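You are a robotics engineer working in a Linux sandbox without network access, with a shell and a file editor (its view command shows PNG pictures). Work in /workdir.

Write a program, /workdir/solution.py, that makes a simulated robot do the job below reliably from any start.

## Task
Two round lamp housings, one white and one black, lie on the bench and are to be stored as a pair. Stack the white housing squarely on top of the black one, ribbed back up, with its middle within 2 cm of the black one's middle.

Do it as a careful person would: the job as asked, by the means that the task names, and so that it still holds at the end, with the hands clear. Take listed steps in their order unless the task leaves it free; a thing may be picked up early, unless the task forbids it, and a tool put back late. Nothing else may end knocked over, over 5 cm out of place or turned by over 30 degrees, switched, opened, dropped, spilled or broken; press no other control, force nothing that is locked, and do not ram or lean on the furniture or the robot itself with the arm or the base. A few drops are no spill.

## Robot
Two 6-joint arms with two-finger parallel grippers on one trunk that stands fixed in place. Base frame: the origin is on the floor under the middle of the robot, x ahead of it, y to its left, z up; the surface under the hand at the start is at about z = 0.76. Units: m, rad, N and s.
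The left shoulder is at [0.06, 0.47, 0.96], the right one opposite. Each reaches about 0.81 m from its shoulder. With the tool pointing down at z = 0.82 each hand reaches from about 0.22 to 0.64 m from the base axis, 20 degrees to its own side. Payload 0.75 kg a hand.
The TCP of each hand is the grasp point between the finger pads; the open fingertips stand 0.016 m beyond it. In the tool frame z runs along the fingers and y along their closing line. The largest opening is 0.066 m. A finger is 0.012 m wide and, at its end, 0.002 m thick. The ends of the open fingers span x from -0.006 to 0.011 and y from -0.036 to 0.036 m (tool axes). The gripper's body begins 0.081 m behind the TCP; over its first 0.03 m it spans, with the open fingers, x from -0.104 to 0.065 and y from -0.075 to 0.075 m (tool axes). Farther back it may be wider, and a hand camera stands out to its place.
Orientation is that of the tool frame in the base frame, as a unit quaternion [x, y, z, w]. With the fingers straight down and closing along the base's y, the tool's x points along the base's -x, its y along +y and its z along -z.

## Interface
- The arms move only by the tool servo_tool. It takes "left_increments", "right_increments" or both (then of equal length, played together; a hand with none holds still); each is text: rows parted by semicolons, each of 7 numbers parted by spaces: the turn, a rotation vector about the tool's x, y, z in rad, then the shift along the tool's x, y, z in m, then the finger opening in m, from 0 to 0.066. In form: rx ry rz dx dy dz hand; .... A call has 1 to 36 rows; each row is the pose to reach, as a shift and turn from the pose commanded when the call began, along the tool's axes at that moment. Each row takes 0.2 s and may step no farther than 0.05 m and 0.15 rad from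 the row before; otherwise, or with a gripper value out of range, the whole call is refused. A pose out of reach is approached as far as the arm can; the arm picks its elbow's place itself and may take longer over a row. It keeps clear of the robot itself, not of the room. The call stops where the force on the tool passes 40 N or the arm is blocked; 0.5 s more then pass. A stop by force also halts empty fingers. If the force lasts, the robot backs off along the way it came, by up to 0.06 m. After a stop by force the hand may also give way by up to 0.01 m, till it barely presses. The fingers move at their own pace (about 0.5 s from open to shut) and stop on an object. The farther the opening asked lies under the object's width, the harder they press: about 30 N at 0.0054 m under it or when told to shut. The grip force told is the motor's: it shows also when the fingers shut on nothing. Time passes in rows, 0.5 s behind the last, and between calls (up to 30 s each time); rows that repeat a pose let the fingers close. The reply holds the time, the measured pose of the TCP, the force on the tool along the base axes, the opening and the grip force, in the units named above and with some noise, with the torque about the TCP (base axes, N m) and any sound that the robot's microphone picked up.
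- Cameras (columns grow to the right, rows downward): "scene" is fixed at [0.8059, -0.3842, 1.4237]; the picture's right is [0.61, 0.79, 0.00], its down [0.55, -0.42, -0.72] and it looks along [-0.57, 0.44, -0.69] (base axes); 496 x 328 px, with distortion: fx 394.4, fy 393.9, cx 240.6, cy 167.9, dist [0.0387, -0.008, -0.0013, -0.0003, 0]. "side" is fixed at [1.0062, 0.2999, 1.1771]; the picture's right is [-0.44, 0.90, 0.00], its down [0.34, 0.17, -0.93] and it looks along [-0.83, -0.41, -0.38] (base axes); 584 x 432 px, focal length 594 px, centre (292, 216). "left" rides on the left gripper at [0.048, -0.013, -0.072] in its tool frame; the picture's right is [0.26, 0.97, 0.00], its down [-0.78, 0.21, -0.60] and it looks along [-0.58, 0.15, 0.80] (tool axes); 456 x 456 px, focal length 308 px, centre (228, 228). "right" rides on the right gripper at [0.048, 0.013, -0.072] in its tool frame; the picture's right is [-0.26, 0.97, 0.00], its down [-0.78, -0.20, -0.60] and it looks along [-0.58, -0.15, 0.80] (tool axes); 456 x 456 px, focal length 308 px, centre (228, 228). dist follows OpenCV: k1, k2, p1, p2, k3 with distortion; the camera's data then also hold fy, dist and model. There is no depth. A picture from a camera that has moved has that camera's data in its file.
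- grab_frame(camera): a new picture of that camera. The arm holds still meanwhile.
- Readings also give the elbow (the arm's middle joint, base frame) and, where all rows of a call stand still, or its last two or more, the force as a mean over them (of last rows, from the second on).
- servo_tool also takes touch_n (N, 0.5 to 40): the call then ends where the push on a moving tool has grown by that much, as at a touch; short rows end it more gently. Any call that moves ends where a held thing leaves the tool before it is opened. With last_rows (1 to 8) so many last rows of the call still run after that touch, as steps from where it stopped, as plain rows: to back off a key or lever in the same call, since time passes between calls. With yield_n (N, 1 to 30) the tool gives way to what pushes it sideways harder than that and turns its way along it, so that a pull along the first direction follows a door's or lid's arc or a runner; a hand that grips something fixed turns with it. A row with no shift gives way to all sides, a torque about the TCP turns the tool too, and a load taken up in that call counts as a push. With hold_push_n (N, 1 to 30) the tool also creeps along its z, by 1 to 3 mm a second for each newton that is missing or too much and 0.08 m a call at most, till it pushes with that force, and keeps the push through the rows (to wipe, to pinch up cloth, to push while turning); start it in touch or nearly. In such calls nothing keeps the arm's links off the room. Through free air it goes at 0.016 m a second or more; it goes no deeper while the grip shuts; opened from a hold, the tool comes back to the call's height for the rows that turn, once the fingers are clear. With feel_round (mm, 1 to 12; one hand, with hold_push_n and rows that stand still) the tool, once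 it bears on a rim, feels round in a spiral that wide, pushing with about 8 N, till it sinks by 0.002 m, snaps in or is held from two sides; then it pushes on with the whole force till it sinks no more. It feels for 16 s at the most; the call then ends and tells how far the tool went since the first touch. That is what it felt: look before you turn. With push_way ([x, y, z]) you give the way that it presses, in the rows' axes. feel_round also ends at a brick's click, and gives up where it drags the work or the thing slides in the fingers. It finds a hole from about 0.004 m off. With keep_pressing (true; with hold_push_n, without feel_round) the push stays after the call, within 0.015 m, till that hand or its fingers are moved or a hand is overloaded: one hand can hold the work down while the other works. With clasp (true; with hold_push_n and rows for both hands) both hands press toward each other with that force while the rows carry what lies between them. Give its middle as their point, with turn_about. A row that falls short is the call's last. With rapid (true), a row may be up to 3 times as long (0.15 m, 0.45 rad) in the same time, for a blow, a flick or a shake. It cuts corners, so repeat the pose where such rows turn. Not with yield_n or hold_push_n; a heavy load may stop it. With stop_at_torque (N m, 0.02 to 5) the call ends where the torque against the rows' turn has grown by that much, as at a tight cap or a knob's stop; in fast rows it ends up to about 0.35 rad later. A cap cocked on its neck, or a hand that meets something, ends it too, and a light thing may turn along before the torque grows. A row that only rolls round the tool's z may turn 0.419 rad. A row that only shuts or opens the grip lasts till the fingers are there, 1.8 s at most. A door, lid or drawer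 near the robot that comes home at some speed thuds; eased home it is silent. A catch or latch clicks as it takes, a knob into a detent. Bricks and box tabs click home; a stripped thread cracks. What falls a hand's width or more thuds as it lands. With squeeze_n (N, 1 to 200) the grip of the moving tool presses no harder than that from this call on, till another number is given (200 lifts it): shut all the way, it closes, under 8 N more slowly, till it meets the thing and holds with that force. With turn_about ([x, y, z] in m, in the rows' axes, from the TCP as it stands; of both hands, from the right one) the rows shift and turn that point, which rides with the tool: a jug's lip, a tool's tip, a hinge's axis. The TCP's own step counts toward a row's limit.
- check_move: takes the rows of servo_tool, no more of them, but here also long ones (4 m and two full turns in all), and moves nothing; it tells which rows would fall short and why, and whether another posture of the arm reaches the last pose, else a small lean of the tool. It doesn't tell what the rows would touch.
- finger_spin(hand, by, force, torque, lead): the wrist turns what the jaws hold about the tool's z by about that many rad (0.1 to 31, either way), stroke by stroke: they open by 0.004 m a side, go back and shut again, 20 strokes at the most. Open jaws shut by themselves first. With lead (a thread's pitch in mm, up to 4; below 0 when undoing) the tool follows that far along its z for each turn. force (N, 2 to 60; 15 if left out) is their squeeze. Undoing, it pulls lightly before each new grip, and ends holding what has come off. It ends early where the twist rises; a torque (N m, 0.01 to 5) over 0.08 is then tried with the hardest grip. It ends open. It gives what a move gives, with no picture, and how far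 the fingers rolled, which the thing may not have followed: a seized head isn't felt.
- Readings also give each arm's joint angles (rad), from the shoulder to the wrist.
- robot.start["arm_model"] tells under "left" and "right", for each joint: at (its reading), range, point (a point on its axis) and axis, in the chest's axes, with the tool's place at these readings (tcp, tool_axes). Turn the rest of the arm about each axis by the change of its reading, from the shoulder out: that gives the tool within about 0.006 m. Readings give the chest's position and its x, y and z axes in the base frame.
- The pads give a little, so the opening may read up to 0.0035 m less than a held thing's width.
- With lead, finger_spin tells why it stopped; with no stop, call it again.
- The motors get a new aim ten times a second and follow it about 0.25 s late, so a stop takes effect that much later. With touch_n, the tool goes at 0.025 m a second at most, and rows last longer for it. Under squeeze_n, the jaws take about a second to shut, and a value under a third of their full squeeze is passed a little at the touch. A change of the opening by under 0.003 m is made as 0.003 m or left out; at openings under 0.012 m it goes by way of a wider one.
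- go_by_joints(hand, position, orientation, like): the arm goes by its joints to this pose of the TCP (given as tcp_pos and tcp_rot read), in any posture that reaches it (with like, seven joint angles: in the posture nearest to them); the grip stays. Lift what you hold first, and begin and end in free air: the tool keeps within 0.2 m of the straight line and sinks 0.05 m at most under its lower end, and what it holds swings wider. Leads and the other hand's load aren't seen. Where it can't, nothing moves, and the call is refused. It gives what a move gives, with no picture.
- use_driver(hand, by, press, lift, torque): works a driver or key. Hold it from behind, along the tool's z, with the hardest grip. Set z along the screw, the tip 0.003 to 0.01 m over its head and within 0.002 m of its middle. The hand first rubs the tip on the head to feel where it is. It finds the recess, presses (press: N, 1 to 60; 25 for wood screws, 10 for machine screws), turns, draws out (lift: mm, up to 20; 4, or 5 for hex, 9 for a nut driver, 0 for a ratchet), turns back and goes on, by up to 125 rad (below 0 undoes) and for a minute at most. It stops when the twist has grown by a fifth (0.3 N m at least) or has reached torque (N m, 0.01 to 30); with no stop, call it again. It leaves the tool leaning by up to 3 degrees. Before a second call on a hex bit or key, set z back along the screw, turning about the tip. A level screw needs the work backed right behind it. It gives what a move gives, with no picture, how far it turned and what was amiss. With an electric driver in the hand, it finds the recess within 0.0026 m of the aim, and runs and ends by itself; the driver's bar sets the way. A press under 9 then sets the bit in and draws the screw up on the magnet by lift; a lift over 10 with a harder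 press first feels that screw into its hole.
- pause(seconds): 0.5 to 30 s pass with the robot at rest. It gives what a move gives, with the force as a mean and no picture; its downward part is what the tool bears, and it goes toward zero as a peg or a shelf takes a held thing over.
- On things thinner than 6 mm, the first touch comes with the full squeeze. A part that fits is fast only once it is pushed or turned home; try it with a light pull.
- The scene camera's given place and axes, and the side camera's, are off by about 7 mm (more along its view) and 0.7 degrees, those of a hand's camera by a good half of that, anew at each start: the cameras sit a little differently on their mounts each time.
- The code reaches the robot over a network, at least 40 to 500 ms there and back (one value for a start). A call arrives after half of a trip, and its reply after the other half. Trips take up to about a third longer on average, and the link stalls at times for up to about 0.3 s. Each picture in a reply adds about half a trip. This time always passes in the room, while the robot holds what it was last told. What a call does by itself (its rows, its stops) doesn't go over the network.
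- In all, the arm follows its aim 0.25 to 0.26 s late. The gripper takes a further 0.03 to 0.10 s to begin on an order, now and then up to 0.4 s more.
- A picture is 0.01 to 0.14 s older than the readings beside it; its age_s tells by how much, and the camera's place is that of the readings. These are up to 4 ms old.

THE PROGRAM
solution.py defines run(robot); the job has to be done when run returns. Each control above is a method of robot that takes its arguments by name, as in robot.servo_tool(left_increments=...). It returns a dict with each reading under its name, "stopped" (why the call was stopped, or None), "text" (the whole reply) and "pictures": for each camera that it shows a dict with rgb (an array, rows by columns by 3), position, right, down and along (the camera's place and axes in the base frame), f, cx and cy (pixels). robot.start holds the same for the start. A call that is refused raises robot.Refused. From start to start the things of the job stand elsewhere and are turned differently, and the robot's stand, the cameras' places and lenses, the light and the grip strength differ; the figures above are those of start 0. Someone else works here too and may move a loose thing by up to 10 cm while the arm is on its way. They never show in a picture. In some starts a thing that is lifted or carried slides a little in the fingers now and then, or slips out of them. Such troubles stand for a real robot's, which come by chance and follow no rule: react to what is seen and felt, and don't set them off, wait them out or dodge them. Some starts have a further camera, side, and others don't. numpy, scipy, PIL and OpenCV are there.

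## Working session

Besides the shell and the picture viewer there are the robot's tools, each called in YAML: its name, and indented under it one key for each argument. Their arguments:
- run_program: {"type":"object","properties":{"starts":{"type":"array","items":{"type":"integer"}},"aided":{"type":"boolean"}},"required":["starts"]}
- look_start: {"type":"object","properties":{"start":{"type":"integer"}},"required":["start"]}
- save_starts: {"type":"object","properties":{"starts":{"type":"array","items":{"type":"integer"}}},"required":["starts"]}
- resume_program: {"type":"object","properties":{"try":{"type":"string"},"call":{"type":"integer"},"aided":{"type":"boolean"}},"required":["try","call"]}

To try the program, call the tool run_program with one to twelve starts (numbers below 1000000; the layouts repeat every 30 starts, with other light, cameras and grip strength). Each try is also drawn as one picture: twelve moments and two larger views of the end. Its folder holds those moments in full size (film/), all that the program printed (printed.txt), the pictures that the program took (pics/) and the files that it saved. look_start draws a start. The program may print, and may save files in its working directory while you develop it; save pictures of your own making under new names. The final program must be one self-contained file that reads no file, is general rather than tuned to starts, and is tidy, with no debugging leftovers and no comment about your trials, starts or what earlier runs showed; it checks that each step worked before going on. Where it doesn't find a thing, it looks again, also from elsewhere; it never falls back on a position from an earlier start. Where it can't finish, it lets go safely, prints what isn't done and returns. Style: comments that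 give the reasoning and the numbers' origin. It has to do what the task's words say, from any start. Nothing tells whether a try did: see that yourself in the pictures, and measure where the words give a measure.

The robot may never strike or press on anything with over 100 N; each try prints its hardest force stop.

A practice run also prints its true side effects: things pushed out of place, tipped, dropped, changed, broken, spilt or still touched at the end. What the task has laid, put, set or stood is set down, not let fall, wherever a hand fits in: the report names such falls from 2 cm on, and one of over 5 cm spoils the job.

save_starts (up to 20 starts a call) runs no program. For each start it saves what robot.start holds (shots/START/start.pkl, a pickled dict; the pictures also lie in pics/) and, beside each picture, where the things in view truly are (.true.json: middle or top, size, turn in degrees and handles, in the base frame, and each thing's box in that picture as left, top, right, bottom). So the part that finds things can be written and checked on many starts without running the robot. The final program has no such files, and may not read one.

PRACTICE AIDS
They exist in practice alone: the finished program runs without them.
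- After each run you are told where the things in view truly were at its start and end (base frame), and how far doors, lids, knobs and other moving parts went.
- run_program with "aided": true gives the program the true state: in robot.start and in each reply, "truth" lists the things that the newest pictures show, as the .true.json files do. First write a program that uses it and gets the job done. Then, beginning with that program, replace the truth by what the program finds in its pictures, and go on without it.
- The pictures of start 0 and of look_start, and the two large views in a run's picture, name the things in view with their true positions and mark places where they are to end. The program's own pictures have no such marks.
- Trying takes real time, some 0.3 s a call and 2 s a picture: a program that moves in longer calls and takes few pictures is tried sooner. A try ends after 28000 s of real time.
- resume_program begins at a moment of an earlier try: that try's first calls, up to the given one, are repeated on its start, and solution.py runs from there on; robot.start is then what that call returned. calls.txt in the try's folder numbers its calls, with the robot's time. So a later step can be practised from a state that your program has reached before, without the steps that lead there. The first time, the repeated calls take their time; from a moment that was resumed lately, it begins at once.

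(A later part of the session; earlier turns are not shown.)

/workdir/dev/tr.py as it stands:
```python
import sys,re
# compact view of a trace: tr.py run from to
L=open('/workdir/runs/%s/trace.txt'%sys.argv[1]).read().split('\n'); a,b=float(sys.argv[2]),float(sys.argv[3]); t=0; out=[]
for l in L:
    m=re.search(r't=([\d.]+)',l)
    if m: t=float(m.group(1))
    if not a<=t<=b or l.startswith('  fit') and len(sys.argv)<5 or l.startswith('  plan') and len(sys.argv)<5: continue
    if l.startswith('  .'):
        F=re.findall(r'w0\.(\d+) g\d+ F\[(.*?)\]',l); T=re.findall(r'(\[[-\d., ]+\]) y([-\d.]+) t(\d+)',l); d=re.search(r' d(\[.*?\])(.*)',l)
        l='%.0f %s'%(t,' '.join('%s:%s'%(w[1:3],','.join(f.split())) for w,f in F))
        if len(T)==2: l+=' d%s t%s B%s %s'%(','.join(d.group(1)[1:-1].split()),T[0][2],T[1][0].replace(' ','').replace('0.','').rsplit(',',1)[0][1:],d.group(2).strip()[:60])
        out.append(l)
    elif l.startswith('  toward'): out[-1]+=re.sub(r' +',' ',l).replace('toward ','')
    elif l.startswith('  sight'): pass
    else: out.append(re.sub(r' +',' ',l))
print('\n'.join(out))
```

```bash
cd /workdir && grep -E '^  \.' runs/010_start12/trace.txt | awk -F't=' '{split($2,a," "); if (a[1]>126 && a[1]<140) print}' | cut -c1-215; python3 dev/tr.py 010_start12 205 300
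```

```text
  .103 t=127.0 l [ 0.4431 -0.0452  0.8295] w0.0126 g31 F[ 19 -19   7] | r [ 0.4538 -0.2127  0.8243] w0.0126 g31 F[14  1 10] [0.45, -0.13, 0.819] y94.0 t0 [0.448, -0.129, 0.78] y-77.0 t0 d[ 2 -1 39]  
  .104 t=128.2 l [ 0.4426 -0.0444  0.8297] w0.0126 g32 F[ 18 -19   8] | r [ 0.4535 -0.2122  0.8248] w0.0126 g31 F[ 7 -1 10] [0.449, -0.13, 0.819] y94.0 t0 [0.448, -0.129, 0.78] y-77.0 t0 d[ 1 -1 39]  
  .105 t=129.4 l [ 0.4424 -0.0442  0.8297] w0.0126 g31 F[ 16 -16   9] | r [ 0.4533 -0.212   0.8248] w0.0126 g31 F[ 8 -1 10] [0.449, -0.129, 0.819] y94.0 t0 [0.448, -0.129, 0.78] y-77.0 t0 d[ 1  0 39]  
  .106 t=130.6 l [ 0.4416 -0.0436  0.8294] w0.0126 g31 F[ 8 -8  9] | r [ 0.4523 -0.2112  0.8246] w0.0126 g31 F[13  0 14] [0.448, -0.129, 0.819] y94.0 t0 [0.448, -0.129, 0.78] y-77.0 t0 d[ 0  0 39]  
  .107 t=131.8 l [ 0.4414 -0.0435  0.8293] w0.0126 g31 F[ 5 -4 11] | r [ 0.4521 -0.211   0.8246] w0.0126 g31 F[14  0 18] [0.448, -0.129, 0.819] y94.0 t0 [0.448, -0.129, 0.78] y-77.0 t0 d[ 0  0 39]  
  .110 t=135.0 l [ 0.4348 -0.0379  0.8131] w0.0658 g0 F[-6  6  4] | r [ 0.4474 -0.2091  0.8202] w0.0659 g1 F[ 2 -1 11] [0.464, -0.124, 0.819] y95.0 t12 [0.448, -0.129, 0.78] y-77.0 t0 d[16  5 39]  
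  .111 t=137.6 l [0.428  0.0335 0.8818] w0.0658 g0 F[ 15 -14  -6] | r [ 0.4442 -0.2428  0.8798] w0.0657 g0 F[ 1  1 -9] [0.471, -0.114, 0.811] y90.0 t22 [0.447, -0.129, 0.78] y-78.0 t0 d[24 15 31]  
  .112 t=139.0 l [0.4298 0.0339 0.906 ] w0.0658 g0 F[ 16 -15  -5] | r [ 0.4535 -0.2438  0.9058] w0.0657 g0 F[ 1  1 -8] [0.471, -0.114, 0.811] y90.0 t22 [0.447, -0.129, 0.78] y-78.0 t0 d[24 15 31]  
206 12:6,-7,6 12:3,-2,5 d0,-2,38 t1 B446,-125  off [1.1 1.2 0.9] lean [ 0.5 -0.2]
207 12:8,-9,6 12:7,0,4 d0,-3,37 t2 B446,-124  off [0.6 0.8 0.4] lean [ 0.9 -0.1]
 rel 2 [-0.3 -2.2 37.8] [1.4 0.1]
209 12:16,-16,6 12:-8,-7,2 d-1,-3,38 t1 B446,-124  off [-0.5 -2.7 -0.1] lean [1.1 0.3]
211 12:15,-16,6 12:-12,-10,3 d-1,-2,39 t0 B446,-123  off [-0.4 -1.2 1. ] lean [-0.1 0. ]
212 12:15,-14,6 12:-5,-8,5 d-1,-2,39 t0 B446,-123  off [-0.4 -0.8 1. ] lean [-0.1 -0.1]
213 12:-3,0,7 12:-9,-9,7 d-1,-2,39 t1 B446,-122  off [-0.7 0.3 0.9] lean [0.1 0.1]
 rel 2 [-0.9 -1.6 38.7] [0.6 0.2]
215 12:12,-13,9 12:-13,-12,4 d0,-2,38 t1 B446,-121  off [ 0. -1. -0.1] lean [1.2 0.1]
217 12:4,-8,9 12:-10,-11,3 d0,-2,38 t1 B446,-12  off [ 0.4 -0.1 -0.3] lean [ 1.2 -0.1]
 rel 2 [-0.3 -1.4 38.2] [1.1 0.3]
219 12:13,-13,11 12:-10,-12,3 d0,-2,38 t1 B446,-119  off [-0.2 -1. 0.2] lean [0.9 0.1]
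220 12:10,-11,12 12:-12,-15,3 d0,-1,38 t0 B447,-119  off [ 0.6 -0.4 1.7] lean [-0. 0.1]
222 12:12,-11,11 12:-10,-13,6 d0,-1,38 t0 B447,-119  off [ 0.7 -0.1 1.6] lean [0.1 0. ]
223 12:11,-10,12 12:-4,-11,8 d0,-2,39 t1 B447,-118  off [1. 0.1 1.1] lean [ 0.4 -0. ]
224 12:10,-10,14 12:6,-6,6 d0,-1,39 t1 B447,-118  off [1.5 0.9 0.4] lean [ 0.8 -0.3]
226 12:-4,3,14 12:-7,-11,2 d0,-2,38 t1 B446,-117  off [-0.3 1.3 0.1] lean [ 0.8 -0.2]
227 12:6,-2,16 12:-10,-11,3 d0,-2,39 t0 B446,-117  off [-0.4 1.1 0.5] lean [ 0.4 -0.2]
 rel 1 [-0.2 -0.3 41.3] [ 1.9 -0.6]
229 12:9,-5,14 12:-6,-8,4 d0,-2,39 t0 B446,-117  off [ 0.5 -0.3 1.1] lean [-0.1 0.2]
230 12:9,-6,15 12:-5,-8,6 d0,-2,39 t0 B446,-117  off [ 0.7 -0.3 1. ] lean [-0.2 -0. ]
231 12:15,-11,13 12:-7,-10,6 d1,-1,39 t0 B446,-117  off [1. 0.4 0.8] lean [ 0. -0.2]
233 12:12,-10,13 12:-2,-7,8 d1,-1,39 t0 B446,-117  off [1. 0.5 0.7] lean [ 0.1 -0.2]
234 12:13,-9,14 12:3,-4,8 d1,-1,39 t0 B446,-117  off [1. 0.7 0.6] lean [ 0.1 -0.2]
235 12:-1,2,15 12:8,-2,8 d1,-1,39 t0 B446,-117  off [0.9 0.8 0.3] lean [ 0.3 -0.1]
 rel 2 [ 0.5 -1.5 38.8] [ 0.4 -0.1]
237 12:6,-6,16 12:-8,-10,5 d1,-2,39 t1 B445,-116  off [-0.6 -1.6 0.6] lean [0.6 0.2]
239 12:5,-5,16 12:-10,-14,6 d1,-2,39 t1 B445,-116  off [-0.4 -1.7 0.6] lean [0.5 0.1]
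240 12:10,-10,16 12:-7,-14,8 d1,-1,38 t1 B445,-116  off [-0.4 -1.5 0.5] lean [0.6 0. ]
241 12:6,-8,18 12:-11,-16,6 d1,-2,38 t1 B445,-114  off [-0.3 -0.2 0.6] lean [0.5 0.1]
 rel 1 [ 0.5 0.2 39.7] [1.8 0.2]
245 65:1,-2,18 65:-5,-3,-1 d-5,0,43 t3 B442,-113 
248 65:13,-10,-10 65:0,1,-9 d-5,-1,39 t0 B442,-113 
250 65:10,-6,-8 65:1,1,-8 d-5,-1,39 t0 B442,-113 
 rel 4 [-4.5 -1.7 40.2] [-0.4 0.1]
 look_round (True, '[ 0.4248 -0.1223 0.8002] lean [-0.4 0.1] yaw -84', array([ 0.4293, -0.1206]), '[0.437, -0.114, 0.819] y96.0 t0 [0.442, -0.113, 0.78] y-76.0 t0 d[-5 -1 39]')
255 65:16,-6,-6 65:0,2,-9 d-5,-1,39 t0 B442,-113 
 miss {'left': array([-1.9, -0.1, -4.5]), 'right': array([ 1.4, -0.7, -0.3])}
Done: the white housing lies on the black one, 5 mm off its middle and 0 degrees off level.
```

```bash
cd /workdir && for r in 010_start1 010_start17; do echo $r; grep -E '^  \.' runs/$r/trace.txt | awk '{ if ($0 ~ /w0.06.*w0.06/ && prev ~ /w0.01.*w0.01/) {print prev; print; print ""} prev=$0 }' | sed -E 's/ +/ /g; s/0\.([0-9]{3})/\1/g' | cut -c1-200; done
```

```text
010_start1
 .142 t=165.3 l [ 3828 -027 8345] w0132 g24 F[ 2 2 12] | r [ 3348 -185 8279] w0127 g25 F[ -8 -11 16] [358, -109, 819] y75.0 t0 [358, -109, 0.78] y5.0 t0 d[ 0 0 39] 
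 .145 t=168.2 l [ 3721 -0245 8183] w0659 g0 F[-2 3 6] | r [ 3311 -1849 8202] w0659 g1 F[4 1 5] [366, -107, 814] y76.0 t5 [358, -109, 0.78] y5.0 t0 d[ 8 2 34] 

 .271 t=306.3 l [ 3615 -0255 8309] w0127 g25 F[-13 15 2] | r [ 3299 -1933 8231] w0130 g25 F[4 4 4] [346, -0.11, 818] y81.0 t1 [347, -0.11, 0.78] y6.0 t0 d[-1 0 38] 
 .274 t=309.1 l [ 3621 -025 8292] w0656 g0 F[-11 13 3] | r [ 3306 -195 8227] w0659 g0 F[0 2 4] [0.34, -111, 815] y81.0 t4 [347, -0.11, 0.78] y6.0 t0 d[-7 -1 35] 

 .351 t=381.6 l [ 3499 -0248 8301] w0135 g24 F[ 11 -15 0] | r [ 3178 -1942 824 ] w0132 g26 F[1 0 1] [337, -108, 818] y82.0 t1 [334, -108, 0.78] y6.0 t0 d[ 3 0 38] 
 .354 t=384.5 l [ 3481 -0215 8274] w0659 g0 F[ 5 -6 0] | r [ 3158 -1947 8231] w0659 g0 F[-1 -1 2] [342, -108, 815] y82.0 t4 [335, -108, 0.78] y6.0 t0 d[ 7 0 35] 

 .414 t=447.0 l [ 3306 -0256 8327] w0140 g25 F[-6 6 -1] | r [ 3057 -1886 825 ] w0132 g25 F[6 2 0] [0.32, -108, 819] y83.0 t1 [318, -108, 0.78] y9.0 t0 d[ 2 0 39] 
 .417 t=449.9 l [ 3305 -0257 833 ] w0659 g0 F[-3 4 -1] | r [ 3047 -1897 8242] w0659 g0 F[0 0 1] [329, -0.11, 813] y83.0 t6 [319, -108, 0.78] y9.0 t0 d[10 -2 33] 

 .449 t=485.2 l [ 3293 -0229 8295] w0127 g25 F[ 12 -16 -3] | r [ 3067 -1894 8315] w0127 g25 F[-10 -7 1] [318, -108, 819] y84.0 t3 [319, -108, 0.78] y9.0 t0 d[-1 0 39] 
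 .452 t=488.0 l [ 3276 -0208 8277] w0656 g0 F[ 8 -12 -4] | r [ 3075 -1887 8323] w0656 g0 F[-4 -2 3] [311, -109, 815] y84.0 t4 [318, -109, 0.78] y9.0 t0 d[-7 0 35] 

 .516 t=557.9 l [ 3247 -0236 833 ] w0127 g25 F[ 3 -2 3] | r [ 3002 -2006 8246] w0127 g25 F[-2 2 7] [317, -108, 818] y86.0 t1 [315, -109, 0.78] y9.0 t0 d[ 2 1 38] 
 .519 t=560.7 l [ 3225 -0227 8322] w0659 g0 F[-7 9 1] | r [ 2997 -2011 8238] w0656 g0 F[-4 0 5] [323, -108, 815] y86.0 t4 [316, -109, 0.78] y9.0 t0 d[ 7 1 35] 

 .664 t=717.5 l [ 3046 -0259 8309] w0130 g25 F[ 11 -17 3] | r [ 2901 -1914 8311] w0127 g25 F[-5 -4 5] [297, -111, 818] y87.0 t1 [291, -111, 783] y13.0 t4 d[ 6 0 35] 
 .665 t=720.3 l [ 3048 -0256 8307] w0659 g0 F[ 2 -2 0] | r [ 2893 -193 8283] w0656 g0 F[-5 -6 2] [301, -112, 813] y88.0 t6 [291, -111, 0.78] y13.0 t0 d[10 -1 33] 

 .768 t=832.1 l [ 2883 -0258 0.83 ] w0127 g25 F[ 6 -4 5] | r [ 2811 -1929 8263] w0127 g25 F[-1 0 8] [285, -111, 0.82] y90.0 t1 [285, -112, 0.78] y14.0 t0 d[ 0 1 40] 
 .771 t=835.3 l [ 2884 -0256 0.83 ] w0659 g0 F[0 0 0] | r [ 2792 -1947 8238] w0656 g0 F[0 1 2] [284, -112, 819] y90.0 t0 [285, -112, 0.78] y14.0 t0 d[-1 0 39] 

010_start17
 .387 t=453.4 l [3482 0414 8326] w0133 g21 F[-9 15 6] | r [ 3078 -1159 8308] w0127 g21 F[ 8 8 12] [331, -038, 0.82] y77.0 t0 [332, -039, 0.78] y-144.0 t0 d[-1 1 40] 
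 .390 t=456.9 l [3486 041 8325] w0658 g0 F[ 3 -3 0] | r [ 3047 -1213 8231] w0659 g0 F[2 1 4] [331, -039, 819] y77.0 t0 [332, -039, 0.78] y-144.0 t0 d[-1 0 39] 
```

```bash
cd /workdir && python3 dev/tr.py 010_start1 0 900 > /tmp/a.txt; grep -n -B3 -A0 -E '^[0-9]+ 6[56]:\S+ 6[56]:' /tmp/a.txt | grep -A2 -B1 -E 'rel [12]' | cut -d- -f2- | cut -c1-130 | head -70; echo; python3 dev/tr.py 010_start17 55 135 | cut -c1-150
```

```text
-
 rel 2 [ 0.5 0.1 40.5] [-0.4 -0.1]
165 13:2,2,12 12:-8,-11,16 d0,0,39 t0 B358,-109  off [0.4 0.2 2.3] lean [ 0.2 -0.1]
 rel 2 [ 0.5 0. 40.3] [ 0. -0.2]
2,3,6 65:4,1,5 d8,2,34 t5 B358,-109 
14,-5 65:4,5,-9 d11,8,32 t8 B358,-109 
-
306 12:-13,15,2 13:4,4,4 d-1,0,38 t1 B347,-11  off [ 0.3 1.5 -0.3] lean [ 1.3 -0. ]
 rel 2 [-0.7 -0.2 39. ] [ 0.4 -1.8]
11,13,3 65:0,2,4 d-7,-1,35 t4 B347,-11 
15,-5 65:9,6,-7 d-7,-1,35 t4 B347,-11 
-
-
 rel 2 [-5.7 -1.6 35.6] [-0.5 -3.7]
 look_round (True, '[ 0.3375 -0.1176 0.7956] lean [-0.5 -3.7] yaw 83', array([ 0.3433, -0.1159]), '[0.34, -0.111, 0.815] y81.0 t4 
Stacking with both hands.
-
382 13:11,-15,0 13:1,0,1 d3,0,38 t1 B334,-108  off [-0.3 -0.2 -0.3] lean [-0. -0.]
 rel 2 [ 0.4 0. 38.3] [0.6 1.5]
6,0 65:-1,-1,2 d7,0,35 t4 B335,-108 
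14,-6 65:10,8,-7 d7,0,35 t4 B335,-108 
-
447 14:-6,6,-1 13:6,2,0 d2,0,39 t1 B318,-108  off [-2.6 -0. 0.1] lean [1. 0.]
 rel 2 [ 0.7 -0.2 40. ] [1.3 1.4]
3,4,-1 65:0,0,1 d10,-2,33 t6 B319,-108 
16,-6 65:9,11,-6 d10,-2,33 t6 B319,-108 
-
485 12:12,-16,-3 12:-10,-7,1 d-1,0,39 t3 B319,-108  off [ 0.1 0.1 -2.1] lean [-2.9 0. ]
 rel 2 [-0.8 0.3 40.3] [-1.6 -1.2]
12,-4 65:-4,-2,3 d-7,0,35 t4 B318,-109 
14,-5 65:10,9,-6 d-7,0,35 t4 B318,-109 
-
558 12:3,-2,3 12:-2,2,7 d2,1,38 t1 B315,-109  off [ 0.4 -0.2 0.5] lean [-0.4 0.1]
 rel 2 [ 1.1 0.1 38.6] [-0.4 1. ]
7,9,1 65:-4,0,5 d7,1,35 t4 B316,-109 
13,-6 65:10,6,-8 d7,1,35 t4 B316,-109 
-
832 12:6,-4,5 12:-1,0,8 d0,1,40 t1 B285,-112  off [0.5 0.8 0.2] lean [ 0.1 -0.1]
 rel 2 [ 0.3 0.6 40.3] [-0.2 -0.5]
1,0,39 t0 B285,-112 
14,-6 65:1,2,-12 d-1,0,39 t0 B285,-112 

56 12:-8,3,4 12:-4,-6,3 d66,215,1 t0 B331,-067 
58 12:-1,-3,-11 12:0,2,-6 d61,213,2 t1 B331,-067  off [ -5.4 -1.4 -15.9] lean [0.8 0.9]
60 12:2,-6,-12 12:-1,1,-8 d64,213,12 t3 B331,-067  off [-2.5 -2. -5.5] lean [1.8 0.1]
62 12:1,0,-1 00:0,-1,-1 d68,221,16 t3 B331,-067 stopped in row 3 (right hand): the held thing left the tool;
63 12:10,-3,-10 00:15,25,-5 d65,216,34 t4 B331,-067  off [ -3.3 1.9 -12.8] lean [0.3 1.3]
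64 12:6,-3,-10 00:2,4,-8 d66,215,45 t5 B331,-067  off [-2.2 1.5 -2.2] lean [0.6 0.5]
66 12:15,-6,-5 00:6,8,-5 d68,213,46 t5 B331,-067  off [ 3.2 -2.8 6.1] lean [-0.4 -0.8]
67 12:11,-5,-4 00:-1,-4,-1 d67,214,44 t5 B331,-067  off [ 1.3 -1.4 3.4] lean [-0.3 -0.4]
68 12:11,-3,-3 00:-8,-14,0 d66,216,41 t5 B331,-067  off [ 0.2 -0.1 2.2] lean [-0.1 -0.4]
69 12:-1,0,1 00:-8,-13,2 d66,216,41 t5 B331,-067  off [ 0.6 -0.2 4.9] lean [-0.1 -0.3]
70 12:-4,2,4 00:3,4,5 d66,215,40 t5 B331,-067  off [ 0.7 -0.1 3.2] lean [-0.1 -0.6]
71 12:-12,4,2 00:2,4,5 d64,217,33 t5 B331,-067  off [-1.3 1.1 -1.6] lean [0.1 0.3]
72 12:-7,3,3 00:3,5,5 d65,216,28 t4 B331,-067  off [-1.2 0.4 0.3] lean [-0. 0.4]
73 12:-5,2,4 00:2,4,6 d68,215,24 t5 B331,-067  off [ 2.7 -0.3 1.5] lean [ 0. -0.2]
74 12:2,-1,4 00:0,1,4 d68,215,21 t5 B331,-067  off [ 2.4 -1.1 1.4] lean [-0.2 -0.6]
76 12:2,0,5 00:-2,-3,5 d65,215,16 t5 B331,-067  off [-0.5 -0.4 0.4] lean [-0.2 0. ]
77 12:3,-1,5 00:-1,-2,6 d65,215,11 t5 B331,-067  off [-0.5 -0.7 0.2] lean [-0.2 -0.1]
78 12:-5,3,5 00:-1,-2,5 d64,216,6 t4 B331,-067  off [-1.6 0.4 -0.2] lean [0.1 0.5]
79 12:-4,2,5 00:1,1,6 d65,216,4 t3 B331,-067  off [ 0.2 1.1 -0.5] lean [0.3 0.1]
80 12:-2,5,5 00:3,4,8 d66,216,1 t1 B331,-067  off [ 2.1 1. -0.4] lean [ 0.4 -0.1]
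81 12:-4,4,6 00:3,4,6 d66,216,1 t0 B331,-067  off [ 2.8 -0. 1.3] lean [-0.3 -0. ]
82 12:-2,4,7 00:7,7,5 d66,216,1 t0 B331,-067  off [ 2.5 -0.3 1.4] lean [-0.4 -0.1]
83 12:4,2,7 00:11,11,10 d66,216,1 t0 B331,-067  off [ 2.3 -0.3 0.8] lean [-0.3 -0.2]
84 12:6,3,7 00:11,12,9 d65,216,1 t0 B331,-067  off [ 1.2 -0.4 -0.3] lean [ 0.1 -0.1]
86 12:12,-1,7 00:10,8,5 d65,216,1 t0 B331,-067  off [ 1.1 -0.3 -0.5] lean [ 0.2 -0.2]
Looking again, as a move was stopped: stopped in row 3 (right hand): the held thing left the tool; the commanded pose is now the measured one.
88 65:-7,2,0 65:-1,-1,2 d60,219,1 t0 B331,-067 
91 65:0,-1,-9 65:12,18,-4 d60,219,1 t0 B331,-067 
92 65:5,-1,-8 65:9,14,-2 d60,219,1 t0 B331,-067 
 look_round (True, '[0.3975 0.1468 0.76 ] lean [-0. 0.] yaw 77', array([ 0.3372, -0.0713]), '[0.391, 0.152, 0.781] y74.0 t0 [0.331, -0.067, 0.78] y179
Stacking with both hands.
96 65:2,-1,6 65:-13,-19,-1 d60,219,1 t0 B331,-067 
97 65:3,0,6 65:-12,-17,1 d60,219,1 t0 B331,-067 
 see_white [0.3913 0.1492 0.7623] lean [1.3 1.3] yaw 76
 see_white [0.3906 0.1489 0.752 ] lean [-2.2 -1.4] yaw -104
99 65:-3,1,5 65:-12,-20,2 d60,219,1 t0 B331,-067 
 see_white [0.3922 0.1491 0.7623] lean [0.8 1.2] yaw 76
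 see_white [0.3895 0.1511 0.7536] lean [-1.8 -1.7] yaw -104
102 65:2,0,6 65:-5,-7,4 d60,219,1 t0 B331,-067 
103 65:6,-1,3 65:0,1,4 d60,219,1 t0 B331,-067 
104 65:0,0,0 65:0,-2,1 d60,219,1 t0 B331,-067 
105 65:-3,2,1 65:-5,-8,0 d60,219,1 t0 B331,-067 
 miss {'left': array([ 1.4, -0.7, 2.5]), 'right': array([1.8, 3. , 5.9])}
Looking again, as the fingers do not get down beside the clip.
108 65:0,0,-9 65:12,21,-4 d60,219,1 t0 B331,-067 
 miss {'left': array([ 4.6, 1. , 12.4]), 'right': array([-1.2, -0.5, 11.4])}
 look_round (True, '[0.3913 0.1488 0.76 ] lean [-0. 0.] yaw 76', array([ 0.3371, -0.0711]), '[0.391, 0.152, 0.781] y74.0 t0 [0.331, -0.067, 0.78] y179
Stacking with both hands.
112 65:14,-4,-1 65:-12,-17,1 d60,219,1 t0 B331,-067 
113 65:12,-2,1 65:-12,-19,0 d60,219,1 t0 B331,-067 
 miss {'left': array([-0.4, 0.3, -4.4]), 'right': array([-0. , -0.7, -0.5])}
 see_white [0.3914 0.1492 0.7624] lean [1.2 1.4] yaw 77
 see_white [0.3909 0.1493 0.7525] lean [-2.1 -1.4] yaw -104
115 65:-4,2,4 65:-12,-19,3 d60,219,1 t0 B331,-067 
 miss {'left': array([-1.6, 1.8, -6.4]), 'right': array([-2.8, 2.1, 0.5])}
 see_white [0.3916 0.149 0.762 ] lean [1.1 1.4] yaw 77
 see_white [0.3895 0.1512 0.7533] lean [-1.9 -1.6] yaw -104
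117 65:2,-1,5 65:-11,-20,5 d60,219,1 t0 B331,-067 
119 12:-4,3,6 12:-5,-9,6 d60,219,1 t0 B331,-067 
121 12:1,-3,-10 12:0,2,-6 d54,219,1 t1 B331,-067  off [ -6.3 0.4 -16.7] lean [0.3 1.1]
122 12:-2,-4,-11 12:-1,1,-8 d57,218,11 t4 B331,-067  off [-3.1 -0.9 -5.5] lean [ 2.6 -0.1]
124 12:2,-2,-8 12:-10,-15,-4 d63,220,22 t1 B331,-067  off [ 2.7 -0.2 7.8] lean [-3.6 0.6]
125 12:6,-3,-10 12:14,26,-7 d60,220,9 t5 B331,-067  off [-0.8 1.3 -5.7] lean [ 2.7 -0.6]
127 12:1,-4,-10 12:-1,0,-8 d59,218,29 t3 B331,-067  off [-0.8 -1.7 -2.6] lean [ 0.4 -0.1]
128 12:0,-3,-11 12:-2,0,-9 d59,220,47 t3 B331,-067  off [-0.7 -0.2 -1.5] lean [0.3 0.3]
130 12:-5,3,-5 12:13,24,-4 d52,186,54 t3 B331,-067  off [1.2 3.4 7. ] lean [ 0.4 -0.3]
131 12:-11,5,1 12:12,23,-4 d53,182,53 t6 B331,-067  off [ 2.7 -0.2 5.4] lean [ 2.6 -1.2]
132 12:2,-1,6 12:-9,-16,-2 d54,180,55 t1 B331,-067  off [ 3.1 -3.3 8.3] lean [-2.1 0.2]
134 12:5,-1,3 12:4,6,4 d52,184,49 t1 B331,-067  off [1.5 1.7 1.4] lean [-2.5 0.9]
```

```bash
cd /workdir && ls && wc -l src/*.py && cat src/a_head.py src/b_vision.py
```

```text
dev
pics
runs
shots
solution.py
src
src_v1
start0
  112 src/a_head.py
  317 src/b_vision.py
  112 src/c_robot.py
  410 src/d_job.py
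  951 total
"""Stack the white lamp housing squarely on the black one, ribbed back up.

A housing is 172 mm across and the jaws open to 66 mm, so the only holds that it offers are its
two spring clips, which stand opposite each other. One pinched clip is enough to bring it, low over
the bench, to where both arms reach it. For the lift onto the black one each hand pinches a clip,
so that it cannot swing.

The arms' readings are off by millimetres and degrees, so each hand is steered by its own camera,
which shares those errors; the fixed cameras only tell where to begin. Whatever goes amiss, the
answer is the same: set the housing down, let go, look afresh and plan from what is seen.

Poses are 4 x 4 frames in the base frame. A housing's frame has its origin in the middle of its
foot, z through its ribbed back and x toward a clip. Units: m, rad.
"""
import cv2
import numpy as np
from scipy.optimize import least_squares
from scipy.spatial.transform import Rotation

HANDS = ("left", "right")
UP = np.array([0.0, 0.0, 1.0])
BENCH_Z = 0.76  # given; heights that matter are taken from where the housing lay

# The housing's shape as circles (radius, height), measured in close pictures of it.
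FLANGE_LOW, FLANGE_TOP = (0.086, 0.002), (0.086, 0.0027)
STEP = (0.073, 0.012)
DRUM_TOP = (0.067, 0.035)
BACK_Z = 0.037  # the ribbed back with its middle hole
STACK_Z = 0.039  # the foot of one housing that stands on another

# The outline of a finger as its hand's camera sees it (tool frame, y outward from the pad),
# measured in the pictures: the near edge up to the tip, across the tip, back along the far edge.
FINGER = np.array([[0.0169, 0.0205, -0.025], [0.0087, 0.0022, 0.016], [0.0087, -0.0002, 0.016],
                   [-0.001, -0.0002, 0.016], [-0.0208, 0.0052, -0.04]])
FINGERTIP = np.array([0.004, 0.0, 0.016])  # the middle of that tip
OPEN, SHUT = 0.066, 0.0


class Trouble(Exception):
    """A step did not work out, or the bench is not as it was when the step was planned."""


# ---------------------------------------------------------------------------------- geometry

def frame(origin=(0, 0, 0), turn=(0, 0, 0)):
    """The frame, or array of frames, at these origins, turned by these rotation vectors."""
    origin, turn = np.broadcast_arrays(np.array(origin, float), np.array(turn, float))
    pose = np.zeros(origin.shape[:-1] + (4, 4))
    axes = Rotation.from_rotvec(turn.reshape(-1, 3).copy()).as_matrix()
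    pose[..., :3, :3] = axes.reshape(origin.shape + (3,))
    pose[..., :3, 3] = origin
    pose[..., 3, 3] = 1
    return pose


def spin(angle):
    return frame(turn=np.multiply.outer(angle, UP))


def level(xy, height=0.0, yaw=0.0):
    """The frame of a housing held level, with its foot so high over the bench."""
    xy = np.asarray(xy, float)
    z = np.full(xy.shape[:-1] + (1,), BENCH_Z + height)
    return frame(np.concatenate([xy, z], -1)) @ spin(yaw)


def placed(pose, points):
    return np.asarray(points) @ np.swapaxes(pose[..., :3, :3], -1, -2) + pose[..., None, :3, 3]


def xy_of(pose):
    return pose[..., :2, 3]


def yaw_of(pose):
    return np.arctan2(pose[..., 1, 0], pose[..., 0, 0])


def length(vectors):
    return np.linalg.norm(vectors, axis=-1)


def wrap(angle, period=2 * np.pi):
    return (angle + period / 2) % period - period / 2


def circle(radius, height, count):
    angles = np.arange(count) * 2 * np.pi / count
    return np.c_[radius * np.cos(angles), radius * np.sin(angles), np.full(count, height)]


def grid(middle, reach, pitch):
    """Points in the plane, up to `reach` (one number, or one for x and y each) from the middle."""
    xs, ys = (np.arange(-r, r + pitch / 2, pitch) for r in np.broadcast_to(reach, 2))
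    return np.stack(np.meshgrid(xs, ys), -1).reshape(-1, 2) + middle


def resting(xy, black_xy, yaw=0.0):
    """How the white housing lies when let go at xy: on the black one, aslant on it, or beside."""
    away = np.asarray(xy) - black_xy
    apart = np.maximum(length(away), 1e-6)
    on_top = apart < DRUM_TOP[0]
    # Aslant, its outer rim is on the bench and its underside on the edge of the black one's back.
    overlap = FLANGE_TOP[0] - DRUM_TOP[0]
    aslant = ~on_top & (apart < FLANGE_TOP[0] + DRUM_TOP[0])
    slope = np.where(aslant, np.arctan2(STACK_Z, apart + overlap), 0.0)
    height = np.where(on_top, STACK_Z, FLANGE_TOP[0] * np.sin(slope))
    hinge = np.stack([-away[..., 1], away[..., 0], 0 * apart], -1) / apart[..., None]
    origin = np.concatenate([xy, BENCH_Z + height[..., None]], -1)
    return frame(origin, hinge * slope[..., None]) @ spin(yaw)


# ------------------------------------------------------------------------------------ vision
# Both housings are colourless, the bench and the card on it are brown. So things are told apart by
# their tint, log(red / blue), which no lamp's brightness changes: within 0.1 of zero on a housing,
# 0.28 and more on the bench. The white one is 1.4 times as bright as the bench and more, the black
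# one at most about as bright.

# A fitted height or lean may stray this far from its guess at the price of one pixel's misfit.
SLACK = np.array([0.03, 0.1, 0.1])


def ramp(values, low, high):
    return np.clip((values - low) / (high - low), 0, 1)


def sample(image, pixels):
    """The image between its pixels; 0 outside of it."""
    if pixels.size == 0:
        return np.zeros(pixels.shape[:-1])
    table = np.asarray(pixels, np.float32).reshape(-1, pixels.shape[-2], 2)
    return cv2.remap(image, table, None, cv2.INTER_LINEAR).reshape(pixels.shape[:-1])


class View:
    """A picture with its camera, and a mask of the pixels that nothing known stands in front of."""

    def __init__(self, picture):
        self.origin = np.array(picture["position"], float)
        axes = np.array([picture[name] for name in ("right", "down", "along")], float)
        self.axes = Rotation.from_matrix(axes).as_matrix()
        self.focal = np.array([picture["f"], picture.get("fy") or picture["f"]], float)
        self.centre = np.array([picture["cx"], picture["cy"]], float) - 0.5
        self.distortion = np.zeros(5) if picture.get("dist") is None else picture["dist"]
        # The blur takes the grain out; the 4 keeps the tint of nearly black pixels steady.
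        rgb = cv2.GaussianBlur(picture["rgb"].astype(np.float32), (0, 0), 0.7) + 4
        self.red, self.green, self.blue = cv2.split(rgb)
        red, self.light, blue = cv2.split(cv2.GaussianBlur(rgb, (0, 0), 1.0))
        self.tint = np.log(red / blue)
        brown = self.light[self.tint > 0.28]
        self.bench_light = np.median(brown) if brown.size else np.median(self.light)
        self.clear = np.ones(self.light.shape, np.float32)

    def frame(self):
        return frame(self.origin, Rotation.from_matrix(self.axes.T).as_rotvec())

    def project(self, points):
        local = (np.asarray(points) - self.origin) @ self.axes.T
        x, y = (np.clip(local[..., i] / np.maximum(local[..., 2], 1e-3), -9, 9) for i in (0, 1))
        k1, k2, p1, p2, k3 = self.distortion
        r2 = np.minimum(x * x + y * y, 1.5)  # far outside the picture the polynomial folds back
        radial = 1 + r2 * (k1 + r2 * (k2 + r2 * k3))
        bent = [x * radial + 2 * p1 * x * y + p2 * (r2 + 2 * x * x),
                y * radial + p1 * (r2 + 2 * y * y) + 2 * p2 * x * y]
        return np.stack(bent, -1) * self.focal + self.centre

    def scale(self, pose):
        """Pixels to the metre at that pose."""
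        return self.focal[0] / length(pose[:3, 3] - self.origin)

    def shows(self, pixels):
        return sample(self.clear, pixels) > 0.99

    def hide(self, pixels, margin=4):
        """Mask the convex patch that these pixels span."""
        hull = cv2.convexHull(np.round(pixels).astype(np.int32))
        cv2.fillConvexPoly(self.clear, hull, 0)
        cv2.polylines(self.clear, [hull], True, 0, 2 * margin)

    def hide_housing(self, pose):
        body = np.vstack([circle(*FLANGE_LOW, 48), circle(DRUM_TOP[0], STACK_Z, 48)])
        self.hide(self.project(placed(pose, body)), max(2, round(0.002 * self.scale(pose))))

    def hide_ball(self, middle, radius):
        if (middle - self.origin) @ self.axes[2] > radius:
            self.hide(self.project(middle + circle(radius, 0, 12) @ self.axes))

    def hide_arm(self, tool, elbow):
        """Mask a dark arm, lest it pass for the black housing: fingers, body, then the links."""
        fingers, body, wrist = placed(tool, [[0, 0, -0.03], [-0.02, 0, -0.11], [0, 0, -0.2]])
        self.hide_ball(fingers, 0.045)
        self.hide_ball(body, 0.08)
        for middle in np.vstack([np.linspace(body, wrist, 4), np.linspace(wrist, elbow, 9)]):
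            self.hide_ball(middle, 0.045)

    def hide_own_fingers(self, tool, opening):
        for finger in finger_outlines(opening):
            pixels = self.project(placed(tool, finger))
            # Both edges run on straight to the picture's border.
            pixels[[0, 4]] += 4 * (pixels[[0, 4]] - pixels[[1, 3]])
            self.hide(pixels)
        if opening < 0.05:
            # Closing jaws bring their knuckles into view; they fill all below this edge.
            knuckles = [[x, y, z] for x, z in ((0.019, -0.03), (-0.03, -0.07)) for y in (-0.1, 0.1)]
            self.hide(self.project(placed(tool, knuckles)))


def finger_outlines(opening):
    return [(FINGER + [0, opening / 2, 0]) * [1, side, 1] for side in (-1, 1)]


def mount_error(view, tool, opening):
    """Where a hand's camera truly sits, from where its own open fingers appear.

    Gives the shift from its stated place (tool axes) and the share of the outline that agrees.
    """
    points, outward = [], []
    for side, finger in zip((1, -1), finger_outlines(opening)):
        for corner, count in ((0, 14), (2, 5), (3, 20)):
            edge = placed(tool, np.linspace(finger[corner], finger[corner + 1], count + 2)[1:-1])
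            du, dv = np.diff(view.project(edge[[0, -1]]), axis=0)[0]
            points.append(edge)
            outward.append(np.tile(side * np.array([dv, -du]) / np.hypot(du, dv), (count, 1)))
    points, outward = np.vstack(points), np.vstack(outward)

    # First try all shifts up to four times the stated error: dark finger inside, brighter outside.
    shifts = np.vstack([np.c_[across, np.full(len(across), depth)]
                        for across in [grid(0, 0.013, 0.001)]
                        for depth in np.linspace(-0.015, 0.015, 11)]) @ view.axes
    pixels = view.project(points - shifts[:, None])
    inside, outside = (sample(view.red, pixels + step * outward) for step in (-4, 4))
    agreement = ramp(outside - inside, 15, 45) * (inside > 0) * (inside < 85)
    shift = shifts[np.argmax(agreement.mean(1))]

    for reach in (8, 4):
        steps = np.arange(-reach - 1, reach + 1.1, 0.5)
        pixels = view.project(points - shift)
        profile = sample(view.red, pixels[:, None] + steps[:, None] * outward[:, None])
        rise = profile[:, 4:] - profile[:, :-4]
        found = pixels + steps[2:-2][rise.argmax(1)][:, None] * outward
        sharp = (rise.max(1) > 15) & (profile.min(1) > 0)
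        if sharp.sum() < 20:
            return np.zeros(3), 0.0
        result = least_squares(
            lambda trial: np.sum((view.project(points - trial) - found) * outward, 1)[sharp],
            shift, loss="cauchy", x_scale=1e-3)
        shift = result.x
    return tool[:3, :3].T @ shift, np.sum(np.abs(result.fun) < 1.5) / len(points)


def likeliest(view, colour, poses):
    """Of these poses, the one with the housing's colour inside and none of it all round."""
    inner = view.project(placed(poses, np.vstack(
        [circle(0.03, BACK_Z, 8), circle(0.058, BACK_Z, 16), circle(0.078, FLANGE_TOP[1], 24)])))
    # All round means 14 mm beyond the flange, or beyond the drum where that hides the flange.
    middle = view.project(placed(poses, [[0, 0, 0.015]]))
    low, high = (view.project(placed(poses, circle(*ring, 24))) for ring in ((0.1, 0), (0.08, BACK_Z)))
    outer = np.where((length(high - middle) > length(low - middle))[..., None], high, low)

    grey = ramp(view.tint, 0.24, 0.14)
    bright = ramp(view.light / view.bench_light, 1.15, 1.4).astype(np.float32)
    own = grey * (bright if colour == "white" else 1 - bright)
    around = 1 - grey
    if colour == "white":
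        around = np.maximum(around, 0.7 * (1 - bright))  # it may lie on the black one
    score = 1.0
    for image, pixels in ((own, inner), (around, outer)):
        shown = view.shows(pixels)
        score *= (sample(image, pixels) * shown).sum(1) / (shown.sum(1) + 4)  # few points, low score
    return poses[np.argmax(score)], score.max()


def outline(view, pose):
    """Points of the housing that lie on its outline in the picture, their normals and weights."""
    rings = [circle(*ring, 90) for ring in (FLANGE_LOW, FLANGE_TOP, DRUM_TOP, STEP)]
    pixels = [view.project(placed(pose, ring)) for ring in rings]
    hulls = [cv2.convexHull(np.vstack(part).astype(np.float32)) for part in (pixels[:2], pixels[2:])]
    rows = []
    # The drum's top is a row of fins: a ragged edge, which counts for less.
    for ring, curve, weight in zip(rings, pixels, (1.0, 1.0, 0.4)):
        du, dv = (np.roll(curve, -1, 0) - np.roll(curve, 1, 0)).T
        normals = np.c_[dv, -du] / (np.hypot(du, dv)[:, None] + 1e-9)
        normals *= np.sign(np.sum(normals * (curve - curve.mean(0))))
        for point, normal, beyond in zip(ring, normals, (curve + 0.2 * normals).tolist()):
            if all(cv2.pointPolygonTest(hull, tuple(beyond), False) < 0 for hull in hulls):
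                rows.append([*point, *normal, weight])
    rows = np.reshape(rows, (-1, 6))
    return rows[:, :3], rows[:, 3:5], rows[:, 5]


def edges(view, colour, pixels, normals, reach):
    """Along each normal, the step from housing to background: its pixel, and whether there is one."""
    steps = np.arange(-reach - 3, reach + 3.1, 0.5)
    lines = pixels[:, None] + steps[:, None] * normals[:, None]
    tint, light, shown = sample(view.tint, lines), sample(view.light, lines), view.shows(lines)
    inside, outside = np.s_[:, :-12], np.s_[:, 12:]  # 3 pixels to either side of each step
    border = (tint[outside] > np.maximum(tint[inside] + 0.1, 0.17))
    if colour == "white":
        profile = -sample(view.blue, lines)
        border |= light[outside] < np.minimum(0.55 * light[inside], view.bench_light)
        border &= light[inside] > 0.8 * view.bench_light
    else:
        profile = sample(view.red - view.blue, lines)
    border &= (tint[inside] < 0.2) & shown[inside] & shown[outside]
    steps = steps[6:-6]
    rise = np.where(border, profile[:, 8:-4] - profile[:, 4:-8], 0) * (1 - 0.3 * (steps / reach) ** 2)
    best = rise.argmax(1)
    found = (rise.max(1) > 4) & (np.abs(steps[best]) < reach)
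    return pixels + steps[best][:, None] * normals, found


def middle_hole(view, pose):
    """The pixel of the dark hole in the middle of the back, or None if that isn't plain to see."""
    scale = view.scale(pose)
    reach = max(3, int(0.012 * scale))
    patch = np.round(view.project(placed(pose, [[0, 0, BACK_Z]]))) + grid(0, reach, 1)
    shown = view.shows(patch)
    if shown.mean() < 0.9:
        return None
    # Blurred to the hole's size, so that the thin shadows between the ribs fade.
    light = sample(cv2.GaussianBlur(view.green, (0, 0), max(0.7, 0.0022 * scale)), patch)
    patch, light = patch[shown], light[shown]
    darkest, usual = light.argmin(), np.median(light)
    if light[darkest] > 0.72 * usual or np.abs(patch[darkest] - patch.mean(0)).max() > reach - 1:
        return None
    weights = np.maximum((usual + light[darkest]) / 2 - light, 0)
    weights *= length(patch - patch[darkest]) <= 0.006 * scale + 1
    return weights @ patch / weights.sum()


class Match:
    """What a picture shows within `reach` of the outline of a housing that lies about at `pose`."""

    def __init__(self, view, colour, pose, reach):
        self.view, self.pose = view, pose
        points, normals, weights = outline(view, pose)
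        pixels = view.project(placed(pose, points))
        targets, found = edges(view, colour, pixels, normals, max(3, round(reach * view.scale(pose))))
        self.points, self.targets = points[found], targets[found]
        self.normals = normals[found] * weights[found, None]
        self.shown = view.shows(pixels).sum()
        self.hole = middle_hole(view, pose) if reach < 0.01 else None

    def misfit(self, pose):
        """By how many pixels a housing at that pose misses each edge point, and the hole."""
        parts = [np.sum((self.view.project(placed(pose, self.points)) - self.targets) * self.normals, 1)]
        if self.hole is not None:
            # The hole tells height from distance, so it counts as much as six edge points.
            parts += 6 * [self.view.project(placed(pose, [[0, 0, BACK_Z]]))[0] - self.hole]
        return np.concatenate(parts)

    def confirmed(self):
        """The number of edge points within a pixel, or 0.6 mm, of the outline."""
        near = max(1, 0.0006 * self.view.scale(self.pose))
        return np.sum(np.abs(self.misfit(self.pose)[:len(self.points)]) < near)


def nudged(pose, change):
    """The pose shifted by change[:3] and leant about the base's x and y by change[3:]."""
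    return frame(pose[:3, 3] + change[:3], [*change[3:], 0]) @ frame(-pose[:3, 3]) @ pose


def best_changes(residuals, start, outlier):
    """Changes for `nudged` that make the residuals least; those over `outlier` count for little."""
    scale = np.resize([0.01, 0.01, 0.01, 0.1, 0.1], len(start))
    return least_squares(residuals, start, loss="cauchy", f_scale=outlier, x_scale=scale).x


def fit(view, colour, guess):
    """Shift and lean the guess till its outline lies on the picture's edges: a Match, or None."""
    change = np.zeros(5)
    for reach in (0.02, 0.012, 0.006, 0.004, 0.003):  # from a rough guess to the nearest edges
        match = Match(view, colour, nudged(guess, change), reach)
        if len(match.points) < 12:
            return None
        change = best_changes(lambda trial: np.r_[match.misfit(nudged(guess, trial)), trial[2:] / SLACK],
                              change, max(0.6, reach * view.scale(guess) / 8))
    match.pose = nudged(guess, change)
    return match if match.confirmed() >= max(16, 0.5 * match.shown) else None


def find(view, colour, poses):
    """Look for a housing at all these poses: a Match, or None."""
    pose, score = likeliest(view, colour, poses)
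    return fit(view, colour, pose) if score > 0.2 else None


def white_from_black(pairs):
    """The white housing's frame in the black one's, from (white, black) Matches of some pictures.

    The black one lies flat, so it tells each camera's true place and lean, whatever the readings
    say. Two hands' cameras that face each other give this frame to 0.5 mm and 0.7 degrees.
    """
    white, black = pairs[0]
    guess = np.linalg.inv(black.pose) @ white.pose @ spin(-yaw_of(white.pose))

    def residuals(changes):
        shared, *own = changes.reshape(-1, 5)
        parts = []
        for (white, black), change in zip(pairs, own):
            below = nudged(black.pose, change)
            above = below @ nudged(guess, shared) @ spin(yaw_of(white.pose))
            parts += [black.misfit(below), white.misfit(above), change[2:] / SLACK]
        return np.concatenate(parts)

    changes = np.zeros(5 + 5 * len(pairs))
    for outlier in (4, 0.6):
        changes = best_changes(residuals, changes, outlier)
    return nudged(guess, changes[:5])


def toward_clip(view, pose):
    """The white housing's pose, turned by the least that points its x at a clip; or None."""
    # The dark parts: the hinge on the back's edge, and the blade sloping down to the flange.
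    hinge = [(0.067, across, 0.036) for across in (-0.014, -0.008, 0.008, 0.014)]
    blade = [(radius, across, height) for across in (-0.005, 0, 0.005)
             for radius, height in ((0.072, 0.032), (0.077, 0.0255), (0.082, 0.019))]
    clips = np.vstack([hinge + blade, np.multiply(hinge + blade, [-1, -1, 1])])
    turned = pose @ spin(np.radians(np.arange(-90, 90)))
    pixels = view.project(placed(turned, clips))
    back = view.project(placed(pose, circle(0.04, BACK_Z, 24)))
    if not view.shows(back).any():
        return None
    white = np.median(sample(view.light, back)[view.shows(back)])
    dark = (ramp(sample(view.light, pixels) / white, 0.45, 0.25) * view.shows(pixels)).mean(1)
    dark = np.mean([np.roll(dark, degrees) for degrees in range(-3, 4)], 0)
    return turned[dark.argmax()] if dark.max() > 0.12 else None
```

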